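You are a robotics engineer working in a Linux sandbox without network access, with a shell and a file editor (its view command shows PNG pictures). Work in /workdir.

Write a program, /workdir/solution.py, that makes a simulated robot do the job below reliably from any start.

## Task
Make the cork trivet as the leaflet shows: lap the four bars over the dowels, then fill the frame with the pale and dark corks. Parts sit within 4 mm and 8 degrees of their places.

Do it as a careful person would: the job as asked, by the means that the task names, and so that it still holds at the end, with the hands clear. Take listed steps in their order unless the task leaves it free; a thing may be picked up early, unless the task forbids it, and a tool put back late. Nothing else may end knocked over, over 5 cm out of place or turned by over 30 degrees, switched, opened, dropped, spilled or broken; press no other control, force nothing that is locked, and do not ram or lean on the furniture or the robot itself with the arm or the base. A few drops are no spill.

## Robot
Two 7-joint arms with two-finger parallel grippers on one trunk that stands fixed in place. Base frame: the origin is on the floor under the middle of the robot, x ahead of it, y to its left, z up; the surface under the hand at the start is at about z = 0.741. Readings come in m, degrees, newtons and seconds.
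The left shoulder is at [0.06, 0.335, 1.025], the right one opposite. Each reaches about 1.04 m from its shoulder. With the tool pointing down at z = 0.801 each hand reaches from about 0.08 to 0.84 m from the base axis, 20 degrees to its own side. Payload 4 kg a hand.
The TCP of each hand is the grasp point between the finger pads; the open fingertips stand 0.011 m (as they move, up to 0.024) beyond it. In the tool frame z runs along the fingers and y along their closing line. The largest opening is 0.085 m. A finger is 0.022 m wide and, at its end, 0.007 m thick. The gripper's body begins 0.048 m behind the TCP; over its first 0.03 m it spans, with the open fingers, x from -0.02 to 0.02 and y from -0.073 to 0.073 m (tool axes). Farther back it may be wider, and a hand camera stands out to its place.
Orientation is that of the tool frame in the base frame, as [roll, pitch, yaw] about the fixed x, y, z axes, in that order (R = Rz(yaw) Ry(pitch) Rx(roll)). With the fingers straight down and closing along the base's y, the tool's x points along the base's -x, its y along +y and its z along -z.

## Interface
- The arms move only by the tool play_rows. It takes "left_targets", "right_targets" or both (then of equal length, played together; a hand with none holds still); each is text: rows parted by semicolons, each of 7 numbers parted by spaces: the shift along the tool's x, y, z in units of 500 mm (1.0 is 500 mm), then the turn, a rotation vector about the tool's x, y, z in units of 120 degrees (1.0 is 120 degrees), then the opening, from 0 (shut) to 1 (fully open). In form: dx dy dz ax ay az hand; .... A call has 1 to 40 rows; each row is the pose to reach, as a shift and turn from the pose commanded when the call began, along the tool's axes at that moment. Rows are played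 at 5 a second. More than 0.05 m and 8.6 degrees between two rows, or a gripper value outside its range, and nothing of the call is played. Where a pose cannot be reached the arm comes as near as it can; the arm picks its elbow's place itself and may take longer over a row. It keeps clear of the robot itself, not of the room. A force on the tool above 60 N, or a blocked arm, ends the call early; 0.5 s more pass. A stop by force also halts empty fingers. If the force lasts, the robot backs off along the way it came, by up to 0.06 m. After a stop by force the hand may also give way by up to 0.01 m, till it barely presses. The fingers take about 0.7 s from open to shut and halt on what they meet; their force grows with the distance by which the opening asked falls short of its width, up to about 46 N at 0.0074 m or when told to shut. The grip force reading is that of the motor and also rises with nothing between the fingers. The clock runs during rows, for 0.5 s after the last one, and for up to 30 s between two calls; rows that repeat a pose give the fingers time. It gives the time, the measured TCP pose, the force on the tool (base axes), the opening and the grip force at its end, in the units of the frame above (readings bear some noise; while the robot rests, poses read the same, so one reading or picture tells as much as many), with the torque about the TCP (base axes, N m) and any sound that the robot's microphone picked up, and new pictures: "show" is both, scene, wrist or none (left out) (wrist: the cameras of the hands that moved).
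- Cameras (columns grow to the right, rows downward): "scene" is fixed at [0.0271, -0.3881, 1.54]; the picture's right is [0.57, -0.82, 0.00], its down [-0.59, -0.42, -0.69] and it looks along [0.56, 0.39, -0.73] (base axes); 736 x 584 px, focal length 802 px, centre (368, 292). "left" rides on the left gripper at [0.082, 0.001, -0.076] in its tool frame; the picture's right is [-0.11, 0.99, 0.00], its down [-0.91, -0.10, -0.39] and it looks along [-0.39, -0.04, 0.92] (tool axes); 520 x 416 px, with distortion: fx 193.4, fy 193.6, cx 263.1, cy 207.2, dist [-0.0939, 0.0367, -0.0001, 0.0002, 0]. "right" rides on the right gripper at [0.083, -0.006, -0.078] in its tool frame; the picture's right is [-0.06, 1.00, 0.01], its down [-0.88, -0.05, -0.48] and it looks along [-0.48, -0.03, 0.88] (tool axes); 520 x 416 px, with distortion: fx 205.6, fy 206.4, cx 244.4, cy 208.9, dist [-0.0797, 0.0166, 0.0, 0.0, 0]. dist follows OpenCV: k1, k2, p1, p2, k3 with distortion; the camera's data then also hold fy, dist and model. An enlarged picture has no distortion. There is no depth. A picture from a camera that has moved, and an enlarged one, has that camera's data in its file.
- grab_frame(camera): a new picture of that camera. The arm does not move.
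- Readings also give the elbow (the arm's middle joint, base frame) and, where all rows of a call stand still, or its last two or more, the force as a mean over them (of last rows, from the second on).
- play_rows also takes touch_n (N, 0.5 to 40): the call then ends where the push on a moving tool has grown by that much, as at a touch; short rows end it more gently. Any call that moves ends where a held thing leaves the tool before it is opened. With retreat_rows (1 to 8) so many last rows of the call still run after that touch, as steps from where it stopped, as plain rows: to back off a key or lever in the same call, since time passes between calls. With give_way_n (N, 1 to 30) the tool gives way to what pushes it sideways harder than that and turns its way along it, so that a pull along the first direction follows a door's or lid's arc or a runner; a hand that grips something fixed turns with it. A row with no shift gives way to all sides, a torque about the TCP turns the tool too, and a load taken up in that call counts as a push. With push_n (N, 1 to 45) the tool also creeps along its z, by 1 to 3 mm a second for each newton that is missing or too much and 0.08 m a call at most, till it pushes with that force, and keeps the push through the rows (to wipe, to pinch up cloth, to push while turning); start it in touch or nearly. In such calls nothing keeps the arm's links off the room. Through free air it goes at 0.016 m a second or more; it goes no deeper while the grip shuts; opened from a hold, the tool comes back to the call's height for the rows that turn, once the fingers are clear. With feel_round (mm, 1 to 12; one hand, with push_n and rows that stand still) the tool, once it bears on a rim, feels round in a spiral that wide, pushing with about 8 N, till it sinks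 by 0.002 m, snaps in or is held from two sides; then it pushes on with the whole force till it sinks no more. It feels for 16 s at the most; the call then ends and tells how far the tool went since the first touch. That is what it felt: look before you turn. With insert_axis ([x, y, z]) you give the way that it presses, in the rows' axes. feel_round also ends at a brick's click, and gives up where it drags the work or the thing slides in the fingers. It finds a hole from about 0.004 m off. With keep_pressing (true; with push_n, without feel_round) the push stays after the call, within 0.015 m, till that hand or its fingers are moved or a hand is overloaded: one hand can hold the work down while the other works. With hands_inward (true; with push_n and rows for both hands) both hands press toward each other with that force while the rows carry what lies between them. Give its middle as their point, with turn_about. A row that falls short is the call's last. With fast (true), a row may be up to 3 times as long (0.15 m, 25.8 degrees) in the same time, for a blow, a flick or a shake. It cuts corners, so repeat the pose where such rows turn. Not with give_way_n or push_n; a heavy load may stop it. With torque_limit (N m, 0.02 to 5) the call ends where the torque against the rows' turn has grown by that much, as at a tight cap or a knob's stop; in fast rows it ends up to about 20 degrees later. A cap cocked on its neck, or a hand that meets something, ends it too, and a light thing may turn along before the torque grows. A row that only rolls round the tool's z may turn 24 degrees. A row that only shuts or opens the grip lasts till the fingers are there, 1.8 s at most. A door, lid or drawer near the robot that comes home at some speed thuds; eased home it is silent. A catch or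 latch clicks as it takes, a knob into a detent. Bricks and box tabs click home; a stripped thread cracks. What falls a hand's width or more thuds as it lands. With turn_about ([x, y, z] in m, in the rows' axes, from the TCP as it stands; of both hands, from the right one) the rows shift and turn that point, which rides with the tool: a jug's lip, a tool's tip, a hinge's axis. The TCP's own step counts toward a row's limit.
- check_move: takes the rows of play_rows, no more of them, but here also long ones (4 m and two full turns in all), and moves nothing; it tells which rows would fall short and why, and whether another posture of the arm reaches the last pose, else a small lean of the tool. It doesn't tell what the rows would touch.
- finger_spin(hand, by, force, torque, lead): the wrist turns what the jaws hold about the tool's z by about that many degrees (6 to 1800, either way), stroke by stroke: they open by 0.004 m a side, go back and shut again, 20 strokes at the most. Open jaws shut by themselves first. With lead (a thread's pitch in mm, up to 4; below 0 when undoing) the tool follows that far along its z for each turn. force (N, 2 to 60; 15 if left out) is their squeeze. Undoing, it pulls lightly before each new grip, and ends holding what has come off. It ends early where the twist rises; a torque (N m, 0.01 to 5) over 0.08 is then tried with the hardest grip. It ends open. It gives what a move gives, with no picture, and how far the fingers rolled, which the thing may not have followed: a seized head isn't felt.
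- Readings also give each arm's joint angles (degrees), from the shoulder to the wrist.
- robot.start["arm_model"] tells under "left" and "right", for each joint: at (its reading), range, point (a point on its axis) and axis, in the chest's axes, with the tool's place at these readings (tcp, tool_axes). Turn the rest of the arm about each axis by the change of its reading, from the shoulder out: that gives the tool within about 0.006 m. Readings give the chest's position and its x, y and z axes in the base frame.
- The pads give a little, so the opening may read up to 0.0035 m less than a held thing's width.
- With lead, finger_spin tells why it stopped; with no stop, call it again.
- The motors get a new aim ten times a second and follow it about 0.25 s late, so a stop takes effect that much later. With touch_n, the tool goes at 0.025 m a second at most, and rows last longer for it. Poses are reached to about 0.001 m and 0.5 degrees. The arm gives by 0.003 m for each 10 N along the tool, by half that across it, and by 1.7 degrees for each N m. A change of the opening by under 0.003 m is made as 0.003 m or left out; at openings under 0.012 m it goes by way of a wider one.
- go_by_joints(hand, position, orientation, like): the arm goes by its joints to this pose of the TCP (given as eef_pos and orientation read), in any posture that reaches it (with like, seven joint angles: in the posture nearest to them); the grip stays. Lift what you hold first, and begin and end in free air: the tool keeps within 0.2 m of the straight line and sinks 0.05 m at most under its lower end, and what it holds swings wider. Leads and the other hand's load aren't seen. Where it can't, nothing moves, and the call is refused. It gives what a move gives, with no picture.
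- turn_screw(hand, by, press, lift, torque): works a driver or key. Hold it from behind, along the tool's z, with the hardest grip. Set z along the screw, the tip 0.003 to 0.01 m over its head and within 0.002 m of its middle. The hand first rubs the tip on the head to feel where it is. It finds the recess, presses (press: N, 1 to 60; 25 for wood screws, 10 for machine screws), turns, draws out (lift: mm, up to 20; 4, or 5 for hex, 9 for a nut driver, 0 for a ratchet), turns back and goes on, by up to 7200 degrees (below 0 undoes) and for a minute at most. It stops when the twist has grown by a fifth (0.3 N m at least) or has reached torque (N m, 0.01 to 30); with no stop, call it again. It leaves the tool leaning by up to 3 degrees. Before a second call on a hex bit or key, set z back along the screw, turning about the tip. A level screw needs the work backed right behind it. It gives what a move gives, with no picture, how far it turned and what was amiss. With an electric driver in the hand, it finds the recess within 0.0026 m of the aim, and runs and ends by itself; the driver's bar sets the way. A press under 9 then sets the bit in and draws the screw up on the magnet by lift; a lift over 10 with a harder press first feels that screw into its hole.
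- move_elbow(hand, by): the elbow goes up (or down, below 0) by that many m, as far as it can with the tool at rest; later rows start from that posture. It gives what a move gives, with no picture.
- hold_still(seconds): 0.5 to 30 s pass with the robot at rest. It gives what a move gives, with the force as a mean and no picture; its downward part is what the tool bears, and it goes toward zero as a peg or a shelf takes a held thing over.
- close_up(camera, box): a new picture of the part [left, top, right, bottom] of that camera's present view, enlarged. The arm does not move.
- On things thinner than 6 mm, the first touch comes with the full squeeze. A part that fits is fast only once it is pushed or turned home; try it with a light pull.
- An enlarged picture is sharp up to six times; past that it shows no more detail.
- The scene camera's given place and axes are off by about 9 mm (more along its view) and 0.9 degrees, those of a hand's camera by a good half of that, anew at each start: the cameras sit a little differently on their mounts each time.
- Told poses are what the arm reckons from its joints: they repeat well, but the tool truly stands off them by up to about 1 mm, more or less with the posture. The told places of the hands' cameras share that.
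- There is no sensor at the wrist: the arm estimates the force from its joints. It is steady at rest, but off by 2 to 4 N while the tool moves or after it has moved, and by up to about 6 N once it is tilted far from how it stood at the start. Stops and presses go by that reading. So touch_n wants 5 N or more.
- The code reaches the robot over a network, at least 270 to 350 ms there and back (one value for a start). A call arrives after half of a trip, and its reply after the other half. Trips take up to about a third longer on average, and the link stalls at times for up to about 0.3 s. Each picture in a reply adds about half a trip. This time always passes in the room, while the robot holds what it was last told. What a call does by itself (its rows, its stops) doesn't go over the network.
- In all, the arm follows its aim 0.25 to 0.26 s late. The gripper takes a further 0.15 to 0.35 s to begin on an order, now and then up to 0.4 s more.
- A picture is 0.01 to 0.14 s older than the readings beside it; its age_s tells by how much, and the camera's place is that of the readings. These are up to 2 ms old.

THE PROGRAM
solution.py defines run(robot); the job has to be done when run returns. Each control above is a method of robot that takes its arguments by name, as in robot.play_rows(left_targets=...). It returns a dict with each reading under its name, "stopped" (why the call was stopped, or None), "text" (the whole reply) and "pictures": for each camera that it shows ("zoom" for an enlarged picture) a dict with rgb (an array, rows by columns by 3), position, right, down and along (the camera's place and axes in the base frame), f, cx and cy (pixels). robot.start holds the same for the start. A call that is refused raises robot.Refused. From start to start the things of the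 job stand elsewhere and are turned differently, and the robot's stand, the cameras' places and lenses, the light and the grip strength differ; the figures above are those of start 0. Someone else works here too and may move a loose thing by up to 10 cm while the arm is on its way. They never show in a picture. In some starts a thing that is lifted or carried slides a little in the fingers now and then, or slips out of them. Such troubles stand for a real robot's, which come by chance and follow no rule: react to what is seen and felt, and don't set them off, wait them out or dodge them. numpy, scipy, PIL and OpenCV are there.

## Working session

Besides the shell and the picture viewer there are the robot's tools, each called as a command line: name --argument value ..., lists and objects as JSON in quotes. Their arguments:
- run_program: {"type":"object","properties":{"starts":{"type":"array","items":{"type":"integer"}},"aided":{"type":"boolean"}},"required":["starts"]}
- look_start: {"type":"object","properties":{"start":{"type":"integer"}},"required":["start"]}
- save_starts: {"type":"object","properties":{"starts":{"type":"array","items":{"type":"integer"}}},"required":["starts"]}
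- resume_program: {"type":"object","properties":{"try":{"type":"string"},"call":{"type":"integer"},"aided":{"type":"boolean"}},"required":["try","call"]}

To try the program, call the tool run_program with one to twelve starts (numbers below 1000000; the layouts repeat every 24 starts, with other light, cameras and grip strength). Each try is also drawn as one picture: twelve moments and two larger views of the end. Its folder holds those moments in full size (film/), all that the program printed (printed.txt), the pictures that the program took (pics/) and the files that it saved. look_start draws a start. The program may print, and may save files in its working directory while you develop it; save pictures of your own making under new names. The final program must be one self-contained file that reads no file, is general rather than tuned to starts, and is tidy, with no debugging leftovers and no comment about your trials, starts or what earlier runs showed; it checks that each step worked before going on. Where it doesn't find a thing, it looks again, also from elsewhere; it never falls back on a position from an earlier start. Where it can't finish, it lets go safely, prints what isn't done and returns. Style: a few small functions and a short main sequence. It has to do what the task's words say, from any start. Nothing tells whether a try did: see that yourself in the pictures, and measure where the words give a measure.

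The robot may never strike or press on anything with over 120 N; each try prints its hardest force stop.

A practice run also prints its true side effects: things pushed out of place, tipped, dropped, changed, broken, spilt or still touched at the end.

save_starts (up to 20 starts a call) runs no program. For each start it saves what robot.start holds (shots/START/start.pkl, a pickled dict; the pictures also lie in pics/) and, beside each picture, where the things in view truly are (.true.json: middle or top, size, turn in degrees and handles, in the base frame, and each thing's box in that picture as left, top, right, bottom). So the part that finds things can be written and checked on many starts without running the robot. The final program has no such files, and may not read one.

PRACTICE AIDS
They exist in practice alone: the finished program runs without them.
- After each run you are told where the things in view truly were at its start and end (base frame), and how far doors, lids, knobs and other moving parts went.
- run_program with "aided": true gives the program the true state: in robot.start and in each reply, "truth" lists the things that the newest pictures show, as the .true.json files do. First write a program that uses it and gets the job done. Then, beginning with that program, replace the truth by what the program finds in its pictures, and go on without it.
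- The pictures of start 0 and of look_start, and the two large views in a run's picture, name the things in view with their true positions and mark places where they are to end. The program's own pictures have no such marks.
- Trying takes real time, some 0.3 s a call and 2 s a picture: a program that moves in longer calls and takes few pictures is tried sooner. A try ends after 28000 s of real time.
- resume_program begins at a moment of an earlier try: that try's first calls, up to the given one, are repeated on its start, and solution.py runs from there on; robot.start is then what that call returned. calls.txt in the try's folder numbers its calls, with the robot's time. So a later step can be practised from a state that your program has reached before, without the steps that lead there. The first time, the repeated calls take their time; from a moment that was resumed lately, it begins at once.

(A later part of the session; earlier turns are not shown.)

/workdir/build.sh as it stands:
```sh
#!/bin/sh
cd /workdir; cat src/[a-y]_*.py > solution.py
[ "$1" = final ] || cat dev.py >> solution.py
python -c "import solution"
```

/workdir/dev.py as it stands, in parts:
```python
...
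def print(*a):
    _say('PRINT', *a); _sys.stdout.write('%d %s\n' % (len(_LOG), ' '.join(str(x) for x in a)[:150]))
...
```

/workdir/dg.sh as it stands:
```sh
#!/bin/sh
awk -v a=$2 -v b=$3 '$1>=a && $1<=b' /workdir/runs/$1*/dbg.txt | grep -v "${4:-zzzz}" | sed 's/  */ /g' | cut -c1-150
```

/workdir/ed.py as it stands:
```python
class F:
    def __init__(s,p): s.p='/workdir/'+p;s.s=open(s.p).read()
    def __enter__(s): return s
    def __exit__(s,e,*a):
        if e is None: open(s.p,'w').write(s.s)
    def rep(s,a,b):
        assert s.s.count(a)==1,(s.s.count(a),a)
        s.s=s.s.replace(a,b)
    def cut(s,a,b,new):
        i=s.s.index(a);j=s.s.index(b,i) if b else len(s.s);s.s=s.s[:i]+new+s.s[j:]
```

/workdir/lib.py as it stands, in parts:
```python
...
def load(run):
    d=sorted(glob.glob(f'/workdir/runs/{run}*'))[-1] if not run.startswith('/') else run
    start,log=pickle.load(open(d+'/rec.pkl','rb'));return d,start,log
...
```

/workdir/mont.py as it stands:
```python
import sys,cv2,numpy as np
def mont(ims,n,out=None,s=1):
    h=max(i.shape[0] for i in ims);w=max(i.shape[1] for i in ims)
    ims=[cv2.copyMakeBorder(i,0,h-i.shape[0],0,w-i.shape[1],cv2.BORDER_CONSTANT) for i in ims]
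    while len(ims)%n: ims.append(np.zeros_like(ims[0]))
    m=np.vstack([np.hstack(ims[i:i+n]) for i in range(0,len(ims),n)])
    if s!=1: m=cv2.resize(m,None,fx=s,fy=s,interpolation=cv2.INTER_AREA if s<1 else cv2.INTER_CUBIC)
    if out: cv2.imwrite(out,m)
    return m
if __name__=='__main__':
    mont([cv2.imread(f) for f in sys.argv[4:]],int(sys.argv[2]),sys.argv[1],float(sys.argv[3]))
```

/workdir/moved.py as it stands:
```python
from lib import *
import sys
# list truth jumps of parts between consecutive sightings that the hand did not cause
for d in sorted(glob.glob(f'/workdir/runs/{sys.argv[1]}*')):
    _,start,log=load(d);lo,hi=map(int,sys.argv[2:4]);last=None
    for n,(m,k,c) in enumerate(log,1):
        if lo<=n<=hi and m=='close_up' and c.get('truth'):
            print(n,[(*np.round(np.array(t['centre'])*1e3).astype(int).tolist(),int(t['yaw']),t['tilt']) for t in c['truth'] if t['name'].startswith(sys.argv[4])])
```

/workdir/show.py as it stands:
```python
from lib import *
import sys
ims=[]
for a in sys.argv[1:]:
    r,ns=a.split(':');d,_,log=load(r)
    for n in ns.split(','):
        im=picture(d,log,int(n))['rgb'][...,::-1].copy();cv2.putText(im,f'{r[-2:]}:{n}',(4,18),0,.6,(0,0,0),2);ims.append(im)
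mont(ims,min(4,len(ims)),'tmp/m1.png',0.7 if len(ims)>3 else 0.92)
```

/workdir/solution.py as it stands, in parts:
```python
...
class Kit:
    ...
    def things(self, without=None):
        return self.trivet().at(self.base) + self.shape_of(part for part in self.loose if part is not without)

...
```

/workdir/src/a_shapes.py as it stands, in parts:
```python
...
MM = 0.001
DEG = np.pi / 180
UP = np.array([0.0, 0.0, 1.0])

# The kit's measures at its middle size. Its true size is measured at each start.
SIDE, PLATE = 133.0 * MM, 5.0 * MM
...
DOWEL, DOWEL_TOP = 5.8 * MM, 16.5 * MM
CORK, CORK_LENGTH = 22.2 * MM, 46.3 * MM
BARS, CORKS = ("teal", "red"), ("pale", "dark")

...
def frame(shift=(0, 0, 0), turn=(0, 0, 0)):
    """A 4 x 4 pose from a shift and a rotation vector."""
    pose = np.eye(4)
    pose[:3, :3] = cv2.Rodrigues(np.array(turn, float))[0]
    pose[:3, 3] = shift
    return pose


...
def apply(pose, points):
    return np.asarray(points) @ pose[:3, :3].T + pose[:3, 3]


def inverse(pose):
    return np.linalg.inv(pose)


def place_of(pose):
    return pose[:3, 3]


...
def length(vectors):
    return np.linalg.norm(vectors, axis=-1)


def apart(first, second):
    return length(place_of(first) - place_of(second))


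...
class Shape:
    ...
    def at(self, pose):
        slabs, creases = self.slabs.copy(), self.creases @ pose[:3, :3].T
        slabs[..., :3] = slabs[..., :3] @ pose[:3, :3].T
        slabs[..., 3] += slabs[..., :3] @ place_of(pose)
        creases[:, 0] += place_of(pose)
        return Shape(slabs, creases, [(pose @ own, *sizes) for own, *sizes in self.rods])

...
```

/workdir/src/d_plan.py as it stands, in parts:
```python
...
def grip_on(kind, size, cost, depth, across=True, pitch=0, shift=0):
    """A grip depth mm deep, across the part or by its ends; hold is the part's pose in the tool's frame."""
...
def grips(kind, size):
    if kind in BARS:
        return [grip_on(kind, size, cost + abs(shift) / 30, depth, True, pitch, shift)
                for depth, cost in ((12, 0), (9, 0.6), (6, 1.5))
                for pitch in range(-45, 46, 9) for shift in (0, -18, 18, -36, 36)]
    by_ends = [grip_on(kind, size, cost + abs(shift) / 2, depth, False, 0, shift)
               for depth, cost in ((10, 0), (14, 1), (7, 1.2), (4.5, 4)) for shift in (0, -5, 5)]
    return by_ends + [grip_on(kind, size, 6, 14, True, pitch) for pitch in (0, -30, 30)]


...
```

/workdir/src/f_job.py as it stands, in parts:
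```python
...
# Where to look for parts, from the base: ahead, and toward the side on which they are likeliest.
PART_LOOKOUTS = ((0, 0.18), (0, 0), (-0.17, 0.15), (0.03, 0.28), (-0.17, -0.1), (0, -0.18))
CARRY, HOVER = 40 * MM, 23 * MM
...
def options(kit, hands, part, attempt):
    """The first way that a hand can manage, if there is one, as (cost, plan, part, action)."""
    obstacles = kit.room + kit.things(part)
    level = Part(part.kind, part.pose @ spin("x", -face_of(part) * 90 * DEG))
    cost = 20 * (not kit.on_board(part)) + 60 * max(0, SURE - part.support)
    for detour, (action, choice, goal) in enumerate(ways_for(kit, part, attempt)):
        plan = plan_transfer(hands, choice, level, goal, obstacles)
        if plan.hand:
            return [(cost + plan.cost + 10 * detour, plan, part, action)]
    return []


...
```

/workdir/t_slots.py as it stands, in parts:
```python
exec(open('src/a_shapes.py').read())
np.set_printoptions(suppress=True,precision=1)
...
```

```bash
cd /workdir && export OMP_NUM_THREADS=1 && ./dg.sh 023_start122 30 95 'pin \|fit <\|survey' ; python moved.py 023_start122 1 95 'dark' | awk 'NR%2==1' | cut -c1-150
```

```text
 36 choose <assemble> pale insert right cost 0.0 grip 0.0 at [663. -80.4 747.6 0. 0. 91.2] att [ 0. 0. -1.] end [ 0. 0. -1.]
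 39 grip <pick> ask 35.3 got 35.3
 40 lower <pick> short -0.2 err [-0.7 0. -0.2] F [-2.0, -0.9, -0.5]
 41 grip <pick> ask 15.3 got 23.1
 45 lower <lay_down> short 0.4 err [ 0.4 -0.8 0.4] F [0.9, 0.6, 2.0]
 46 grip <release> ask 28.1 got 28.3
 54 review <assemble> vacant [0, 1, 2, 3, 4, 5, 6, 7] loose ['pale', 'pale', 'pale', 'dark'] cpu 34
 54 DROP state [0, 1, 2, 3, 4, 5, 6, 7] ['[ 0.5 0.5 11.1 69.8 68.3 -70.3]0.65']
 54 choose <move_part> pale set_aside right cost 2.3 grip 0.0 at [530.5 48.8 760.4 0.1 89.5 0.1] att [ 0. -1. -4.] end [ 45. 1. 113.]
 57 grip <pick> ask 35.3 got 35.3
 58 lower <pick> short -0.5 err [ 0. 0.4 -0.5] F [-1.6, -0.1, -0.4]
 59 grip <pick> ask 15.3 got 22.9
 63 lower <lay_down> short -0.0 err [-0.3 0.4 -0. ] F [-1.8, -0.9, -2.0]
 64 grip <release> ask 27.9 got 27.9
 72 review <assemble> vacant [0, 1, 2, 3, 4, 5, 6, 7] loose ['pale', 'pale', 'pale', 'dark'] cpu 47
 72 DROP state [0, 1, 2, 3, 4, 5, 6, 7] ['[-18.8 9.7 -1. 0. -0.8 -5.6]0.81']
 72 choose <move_part> pale insert right cost 0.5 grip 0.5 at [521.7 29.3 748.3 0.6 -0.7 85.6] att [1. 0. 4.] end [ 0. 0. -1.]
 75 grip <pick> ask 60.7 got 61.1
 76 lower <pick> short 0.1 err [0.2 0.2 0.1] F [-0.9, -0.4, -0.1]
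 77 grip <pick> ask 40.7 got 48.7
 83 lower <insert> short -0.4 err [-0.4 0.7 -0.4] F [-0.4, 0.6, -0.4]
 84 grip <release> ask 53.7 got 54.4
 92 review <assemble> vacant [1, 2, 3, 4, 5, 6, 7] loose [] cpu 48
 92 DROP state [1, 2, 3, 4, 5, 6, 7] []
 93 PRINT The trivet is complete.
4 [(604, -171, 749, -89, 3), (726, -168, 749, -89, 3), (602, -81, 749, 91, 7), (543, -172, 749, 91, 7)]
7 [(604, -171, 749, -89, 3), (726, -168, 749, -89, 3), (602, -81, 749, 91, 7), (543, -172, 749, 91, 7)]
11 [(604, -171, 749, -89, 3), (726, -168, 749, -89, 3), (602, -81, 749, 91, 7), (543, -172, 749, 91, 7)]
15 [(604, -171, 749, -89, 3), (726, -168, 749, -89, 3), (602, -81, 749, 91, 7), (543, -172, 749, 91, 7)]
19 [(604, -171, 749, -89, 3), (726, -168, 749, -89, 3), (602, -81, 749, 91, 7), (543, -172, 749, 91, 7)]
23 [(604, -171, 749, -89, 3), (726, -168, 749, -89, 3), (602, -81, 749, 91, 7), (543, -172, 749, 91, 7)]
27 [(604, -171, 749, -89, 3), (726, -168, 749, -89, 3), (602, -81, 749, 91, 7), (543, -172, 749, 91, 7)]
32 [(604, -171, 749, -89, 3), (726, -168, 749, -89, 3), (602, -81, 749, 91, 7), (543, -172, 749, 91, 7)]
36 [(604, -171, 749, -89, 3), (726, -168, 749, -89, 3), (602, -81, 749, 91, 7), (543, -172, 749, 91, 7)]
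50 [(580, -169, 749, -88, 135), (687, -168, 749, -90, 145), (601, -83, 749, 92, 18), (374, -156, 742, 84, 144)]
54 [(580, -169, 749, -88, 135), (687, -168, 749, -90, 145), (601, -83, 749, 92, 18), (374, -156, 742, 84, 144)]
68 [(580, -169, 749, -88, 135), (687, -168, 749, -90, 145), (601, -83, 749, 92, 18), (374, -156, 742, 84, 144)]
72 [(580, -169, 749, -88, 135), (687, -168, 749, -90, 145), (601, -83, 749, 92, 18), (374, -156, 742, 84, 144)]
80 [(580, -169, 749, -88, 135), (687, -168, 749, -90, 145), (601, -83, 749, 92, 18), (374, -156, 742, 84, 144)]
88 [(580, -169, 749, -88, 135), (687, -168, 749, -90, 144), (601, -83, 749, 92, 18), (374, -156, 742, 84, 144)]
92 [(580, -169, 749, -88, 135), (687, -168, 749, -90, 144), (601, -83, 749, 92, 18), (374, -156, 742, 84, 144)]
```

```bash
cd /workdir && export OMP_NUM_THREADS=1 && python moved.py 023_start122 37 39 'dark' | cut -c1-150; python - <<'EOF'
from lib import *
d,start,log=load('023_start122')
for n in range(36,51):
    m,k,c=log[n-1]
    if m=='play_rows': print(n,c['time_s'],c['right_eef_pos'],c['right_orientation'],c['right_wrist_force'],c['right_joint angles'],[l for l in c['text'].split('\n') if 'sound' in l or 'heard' in l or 'short' in l][:1])
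EOF
ls runs/023_start122/film
```

```text
38 [(604, -171, 749, -89, 3), (726, -168, 749, -89, 3), (602, -81, 749, 91, 7), (543, -172, 749, 91, 7)]
37 84.3 [0.6636, -0.1053, 0.8037] [-180.0, -45.0, 91.3] [-0.4, -0.8, -1.1] [-22.4, 74.7, -56.3, 67.8, 10.8, 50.6, 84.4] []
39 87.0 [0.6637, -0.1053, 0.8039] [179.9, -45.0, 91.4] [-0.4, -0.8, -1.1] [-22.4, 74.6, -56.3, 67.8, 10.8, 50.6, 84.4] []
40 91.5 [0.6621, -0.1053, 0.7638] [-179.7, -45.5, 90.7] [-2.0, -0.9, -0.5] [-22.5, 78.4, -55.4, 68.0, 11.5, 47.6, 86.3] []
41 93.9 [0.6624, -0.1055, 0.7641] [-179.8, -45.4, 90.7] [-1.4, -1.5, -0.5] [-22.5, 78.4, -55.4, 68.0, 11.5, 47.6, 86.3] []
42 95.7 [0.663, -0.1054, 0.806] [179.6, -45.3, 91.5] [-1.0, -1.0, -2.3] [-22.8, 74.5, -56.4, 68.4, 10.5, 50.1, 84.7] []
43 97.3 [0.6629, -0.1049, 0.8249] [179.7, -45.3, 91.5] [-1.5, -2.0, -2.4] [-22.8, 72.7, -56.8, 68.1, 9.9, 51.5, 83.7] []
44 101.3 [0.5244, 0.0642, 0.8264] [-179.8, 45.1, 115.0] [0.9, -0.2, 0.6] [55.4, 73.7, -9.1, 35.3, 44.7, 99.9, 51.2] []
45 105.8 [0.5244, 0.0624, 0.7873] [-179.8, 45.0, 115.5] [0.9, 0.6, 2.0] [55.4, 76.1, -8.9, 36.9, 44.6, 96.3, 49.0] []
46 107.8 [0.5244, 0.0625, 0.7875] [-179.9, 45.0, 115.5] [0.9, 0.7, 2.1] [55.4, 76.1, -8.9, 36.9, 44.6, 96.3, 49.0] []
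47 109.2 [0.5244, 0.0625, 0.7875] [-179.9, 45.0, 115.5] [1.0, 0.6, 2.1] [55.4, 76.1, -8.9, 36.9, 44.6, 96.3, 49.0] []
48 111.2 [0.5239, 0.0623, 0.8477] [-179.9, 45.0, 115.5] [0.8, -0.7, 0.8] [55.5, 71.3, -8.7, 36.7, 44.4, 100.3, 52.2] []
49 115.3 [0.6991, -0.0109, 0.8924] [159.4, -5.1, -179.2] [-1.7, 0.4, -0.3] [9.5, 70.9, -48.8, 25.3, 24.8, 86.6, 151.9] []
00_0s.png
01_14s.png
02_34s.png
03_46s.png
04_63s.png
05_84s.png
06_106s.png
07_136s.png
08_154s.png
09_173s.png
10_212s.png
11_229s.png
```

```bash
cd /workdir && export OMP_NUM_THREADS=1 && python - <<'EOF'
from lib import *
d,start,log=load('023_start122')
for n in (34,38,50,52):
    print(n,[(t['name'][:9],*np.round(np.array(t['centre'])*1e3).astype(int).tolist(),t.get('yaw'),t.get('tilt')) for t in log[n-1][2]['truth'] if not t['name'].startswith('dark')])
print(log[43][2]['text'][:400]);print([k for k in log[43][2]])
for n in range(39,50): print(n,[l[:100] for l in log[n-1][2]['text'].split('\n') if not l.startswith(('left_','right_','chest','time'))])
EOF
python show.py 023_start122:34,38,50,52
```

```text
34 [('trivet ba', 629, 50, 749, -89.0, 0), ('teal fram', 534, 232, 746, -89.0, 0), ('teal fram', 656, 234, 746, -89.0, 0), ('red frame', 595, 233, 746, -89.0, 0), ('red frame', 713, 216, 746, -87.0, 0), ('pale cork', 541, -83, 749, 91.0, 7), ('pale cork', 723, -79, 749, -90.0, 3), ('pale cork', 665, -169, 749, 91.0, 7), ('pale cork', 663, -80, 749, -89.0, 3), ('towel', 685, -359, 758, None, None), ('project b', 629, 50, 736, -89.0, 0), ('steel tra', 657, -380, 741, -89.0, 0)]
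38 [('trivet ba', 629, 50, 749, -89.0, 0), ('teal fram', 534, 232, 746, -89.0, 0), ('teal fram', 656, 234, 746, -89.0, 0), ('red frame', 595, 233, 746, -89.0, 0), ('red frame', 713, 216, 746, -87.0, 0), ('pale cork', 541, -83, 749, 91.0, 7), ('pale cork', 723, -79, 749, -90.0, 3), ('pale cork', 665, -169, 749, 91.0, 7), ('pale cork', 663, -80, 749, -89.0, 3), ('project b', 629, 50, 736, -89.0, 0), ('towel', 685, -359, 758, None, None), ('steel tra', 657, -380, 741, -89.0, 0)]
50 [('trivet ba', 629, 49, 749, -89.0, 0), ('teal fram', 534, 229, 746, -89.0, 0), ('teal fram', 656, 232, 746, -89.0, 0), ('red frame', 595, 230, 746, -89.0, 0), ('red frame', 713, 213, 746, -87.0, 0), ('pale cork', 540, -82, 749, 91.0, 6), ('pale cork', 711, -104, 751, -112.0, 17), ('pale cork', 663, -171, 749, 90.0, 20), ('pale cork', 531, 48, 762, -40.0, 90), ('project b', 629, 47, 736, -89.0, 0), ('trivet le', 915, 109, 868, -90.0, 0), ('paint cad', 537, 522, 745, -84.0, 0)]
52 [('trivet ba', 629, 49, 749, -89.0, 0), ('teal fram', 534, 229, 746, -89.0, 0), ('teal fram', 656, 232, 746, -89.0, 0), ('red frame', 595, 230, 746, -89.0, 0), ('red frame', 713, 213, 746, -87.0, 0), ('pale cork', 540, -82, 749, 91.0, 6), ('pale cork', 711, -104, 751, -112.0, 17), ('pale cork', 663, -171, 749, 90.0, 20), ('pale cork', 531, 48, 762, -40.0, 90), ('project b', 629, 47, 736, -89.0, 0), ('trivet le', 915, 109, 868, -90.0, 0), ('paint cad', 537, 522, 745, -84.0, 0)]
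time_s: 101.3
left_eef_pos: [0.4408, 0.3903, 1.0306]
left_orientation: [-180.0, -0.3, -140.0]
left_wrist_force: [-0.1, -1.6, -1.0]
left_mean force: [-0.08, -1.53, -1.01]
left_ft_torque: [0.28, 0.04, -0.07]
left_width: 0.0853
left_grip_force: 0.0
left_joint angles: [-41.0, 16.3, -41.2, 94.7, 11.0, 73.4, 137.7]
left_elbow: [0.1411, 0.4099, 1.43]
right_eef_pos: [0.5244, 0.0642, 0.8264]
right_orientat
['stopped', 'text', 'time_s', 'left_eef_pos', 'left_orientation', 'left_wrist_force', 'left_mean force', 'left_ft_torque', 'left_width', 'left_grip_force', 'left_joint angles', 'left_elbow', 'right_eef_pos', 'right_orientation', 'right_wrist_force', 'right_mean force', 'right_ft_torque', 'right_width', 'right_grip_force', 'right_joint angles', 'right_elbow', "right joints allow a turn about the tool's z of", 'chest position', 'chest axes', 'truth', 'pictures']
39 ["right joints allow a turn about the tool's z of: [300.0, -120.0]"]
40 ["right joints allow a turn about the tool's z of: [300.0, -110.0]"]
41 ["right joints allow a turn about the tool's z of: [300.0, -110.0]"]
42 ["right joints allow a turn about the tool's z of: [300.0, -120.0]"]
43 ["right joints allow a turn about the tool's z of: [300.0, -120.0]"]
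44 ["right joints allow a turn about the tool's z of: [240.0, -130.0]"]
45 ["right joints allow a turn about the tool's z of: [240.0, -130.0]"]
46 ["right joints allow a turn about the tool's z of: [240.0, -130.0]"]
47 ["right joints allow a turn about the tool's z of: [240.0, -130.0]"]
48 ["right joints allow a turn about the tool's z of: [240.0, -120.0]"]
49 ["right joints allow a turn about the tool's z of: [340.0, -20.0]"]
```

View /workdir/tmp/m1.png

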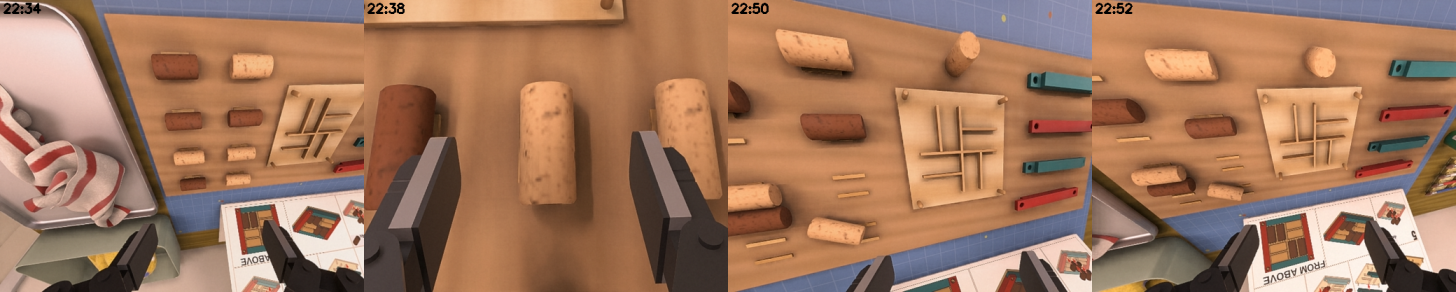

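```bash
cd /workdir && export OMP_NUM_THREADS=1 && cat > t_roll.py <<'EOF'
from lib import *
seen=set()
for d in sorted(glob.glob('/workdir/runs/0*')):
    try: _,start,log=load(d)
    except Exception: continue
    if 'truth' not in start: continue
    T=[t for _,_,c in log for t in c.get('truth') or []]
    B=[t for t in T if t['name']=='project board']
    if not B: continue
    B=B[0];home=frame((*B['centre'][:2],B['foot_top_z'][0]),UP*((B['yaw']+45)%90-45)*DEG);lay=int(d.split('start')[1])%24
    L=[t for t in T if 'leaflet' in t['name']]
    if L and lay not in seen:
        seen.add(lay);print('layout',lay,'board',B['size'],'leaflet',(apply(inverse(home),L[0]['centre'])*1e3).round(),L[0]['size'],L[0]['yaw']-B['yaw'])
    off={tuple((apply(inverse(home),t['centre'])*100).round().astype(int).tolist()[:2]) for t in T if t['name'].endswith((' cork',' bar')) and t['foot_top_z'][0]<home[2,3]+0.003}
    if off: print('   ',d[-13:],off)
EOF
python t_roll.py; grep -c "DROP slot \([4-9]\|1[01]\)" runs/0*/dbg.txt | awk -F: '{s+=$2} END{print s}'
```

```text
layout 0 board [0.566, 0.25, 0.01] leaflet [271. 104. 128.] [0.407, 0.187, 0.257] -3.0
layout 1 board [0.511, 0.275, 0.008] leaflet [272.   3. 141.] [0.445, 0.204, 0.281] 0.0
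layout 2 board [0.566, 0.264, 0.009] leaflet [287.  54. 137.] [0.434, 0.199, 0.274] -1.0
layout 3 board [0.555, 0.257, 0.009] leaflet [272.  43. 134.] [0.427, 0.196, 0.27] 4.0
layout 4 board [0.582, 0.254, 0.008] leaflet [279.  21. 130.] [0.409, 0.188, 0.259] 4.0
layout 5 board [0.541, 0.281, 0.009] leaflet [279.  37. 141.] [0.446, 0.204, 0.282] 5.0
layout 6 board [0.553, 0.268, 0.008] leaflet [301.  19. 130.] [0.411, 0.188, 0.259] 11.0
layout 7 board [0.514, 0.256, 0.009] leaflet [308.  15. 125.] [0.398, 0.183, 0.251] 1.0
    s/009_start31 {(9, -20)}
layout 8 board [0.528, 0.28, 0.009] leaflet [304.  26. 139.] [0.439, 0.201, 0.278] 8.0
    s/010_start49 {(2, 12)}
    s/010_start50 {(6, -9)}
    s/010_start52 {(-1, -11), (4, -7)}
    s/010_start53 {(-11, -8), (4, -8)}
    s/010_start54 {(3, -13)}
layout 9 board [0.531, 0.251, 0.009] leaflet [288. -68. 125.] [0.395, 0.181, 0.25] -7.0
layout 10 board [0.517, 0.25, 0.009] leaflet [282.  16. 126.] [0.4, 0.183, 0.252] -10.0
layout 11 board [0.575, 0.26, 0.009] leaflet [267. -71. 138.] [0.439, 0.201, 0.277] -2.0
    017_start1042 {(6, -11)}
    s/017_start59 {(8, -10), (0, -12), (-9, -20)}
    s/017_start77 {(2, -9)}
    s/017_start78 {(-6, -10), (-6, -9)}
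    s/018_start74 {(2, -19), (2, -11)}
    s/018_start81 {(-3, -11)}
    /020_start101 {(-1, -15), (-8, -7)}
    /020_start103 {(9, -9)}
    s/020_start99 {(-5, -11)}
    /022_start122 {(-10, 0)}
    /022_start126 {(-11, 2), (-10, -3), (-10, 0), (-11, 0), (-3, -24)}
    /023_start122 {(-5, -22), (3, -22), (-11, -2), (5, -22), (-26, -20), (-17, -21), (-25, -20)}
    /023_start129 {(19, -2), (11, -2)}
64
```

```bash
cd /workdir && export OMP_NUM_THREADS=1 && python - <<'EOF'
from ed import F
with F('src/a_shapes.py') as f:
    f.rep("# The kit's measures at its middle size. Its true size is measured at each start.","# The kit's nominal measures; they are scaled by its size, which is measured on the base.")
    f.rep('''CORK, CORK_LENGTH = 22.2 * MM, 46.3 * MM
''','''CORK, CORK_LENGTH, CRADLE = 22.2 * MM, 46.3 * MM, 4 * MM
''')
    f.rep('''def apart(first, second):
    return length(place_of(first) - place_of(second))''','''def apart(pose, other):
    return length(place_of(pose) - place_of(other))''')
with F('src/d_plan.py') as f:
    f.rep('''    return by_ends + [grip_on(kind, size, 6, 14, True, pitch) for pitch in (0, -30, 30)]''',
          '''    return by_ends + [grip_on(kind, size, 6, depth, True, pitch) for depth, pitch in ((14, 0), (11, -25), (11, 25))]''')
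with F('src/f_job.py') as f:
    f.rep("(0.03, 0.28), (-0.17, -0.1), (0, -0.18))","(0.06, 0.26), (-0.17, -0.1), (0.06, -0.12))")
    f.rep("    obstacles = kit.room + kit.things(part)\n","    obstacles = kit.room.at(frame(UP * CRADLE * (part.kind in CORKS))) + kit.things(part)\n")
EOF
./build.sh final; awk 'length>120{print FILENAME": "FNR": "length}' solution.py; python -m pyflakes solution.py 2>&1 | head; ./build.sh; wc -l solution.py; cp -r src old/v4
```

```text
python3.13: No module named pyflakes
1177 solution.py
```

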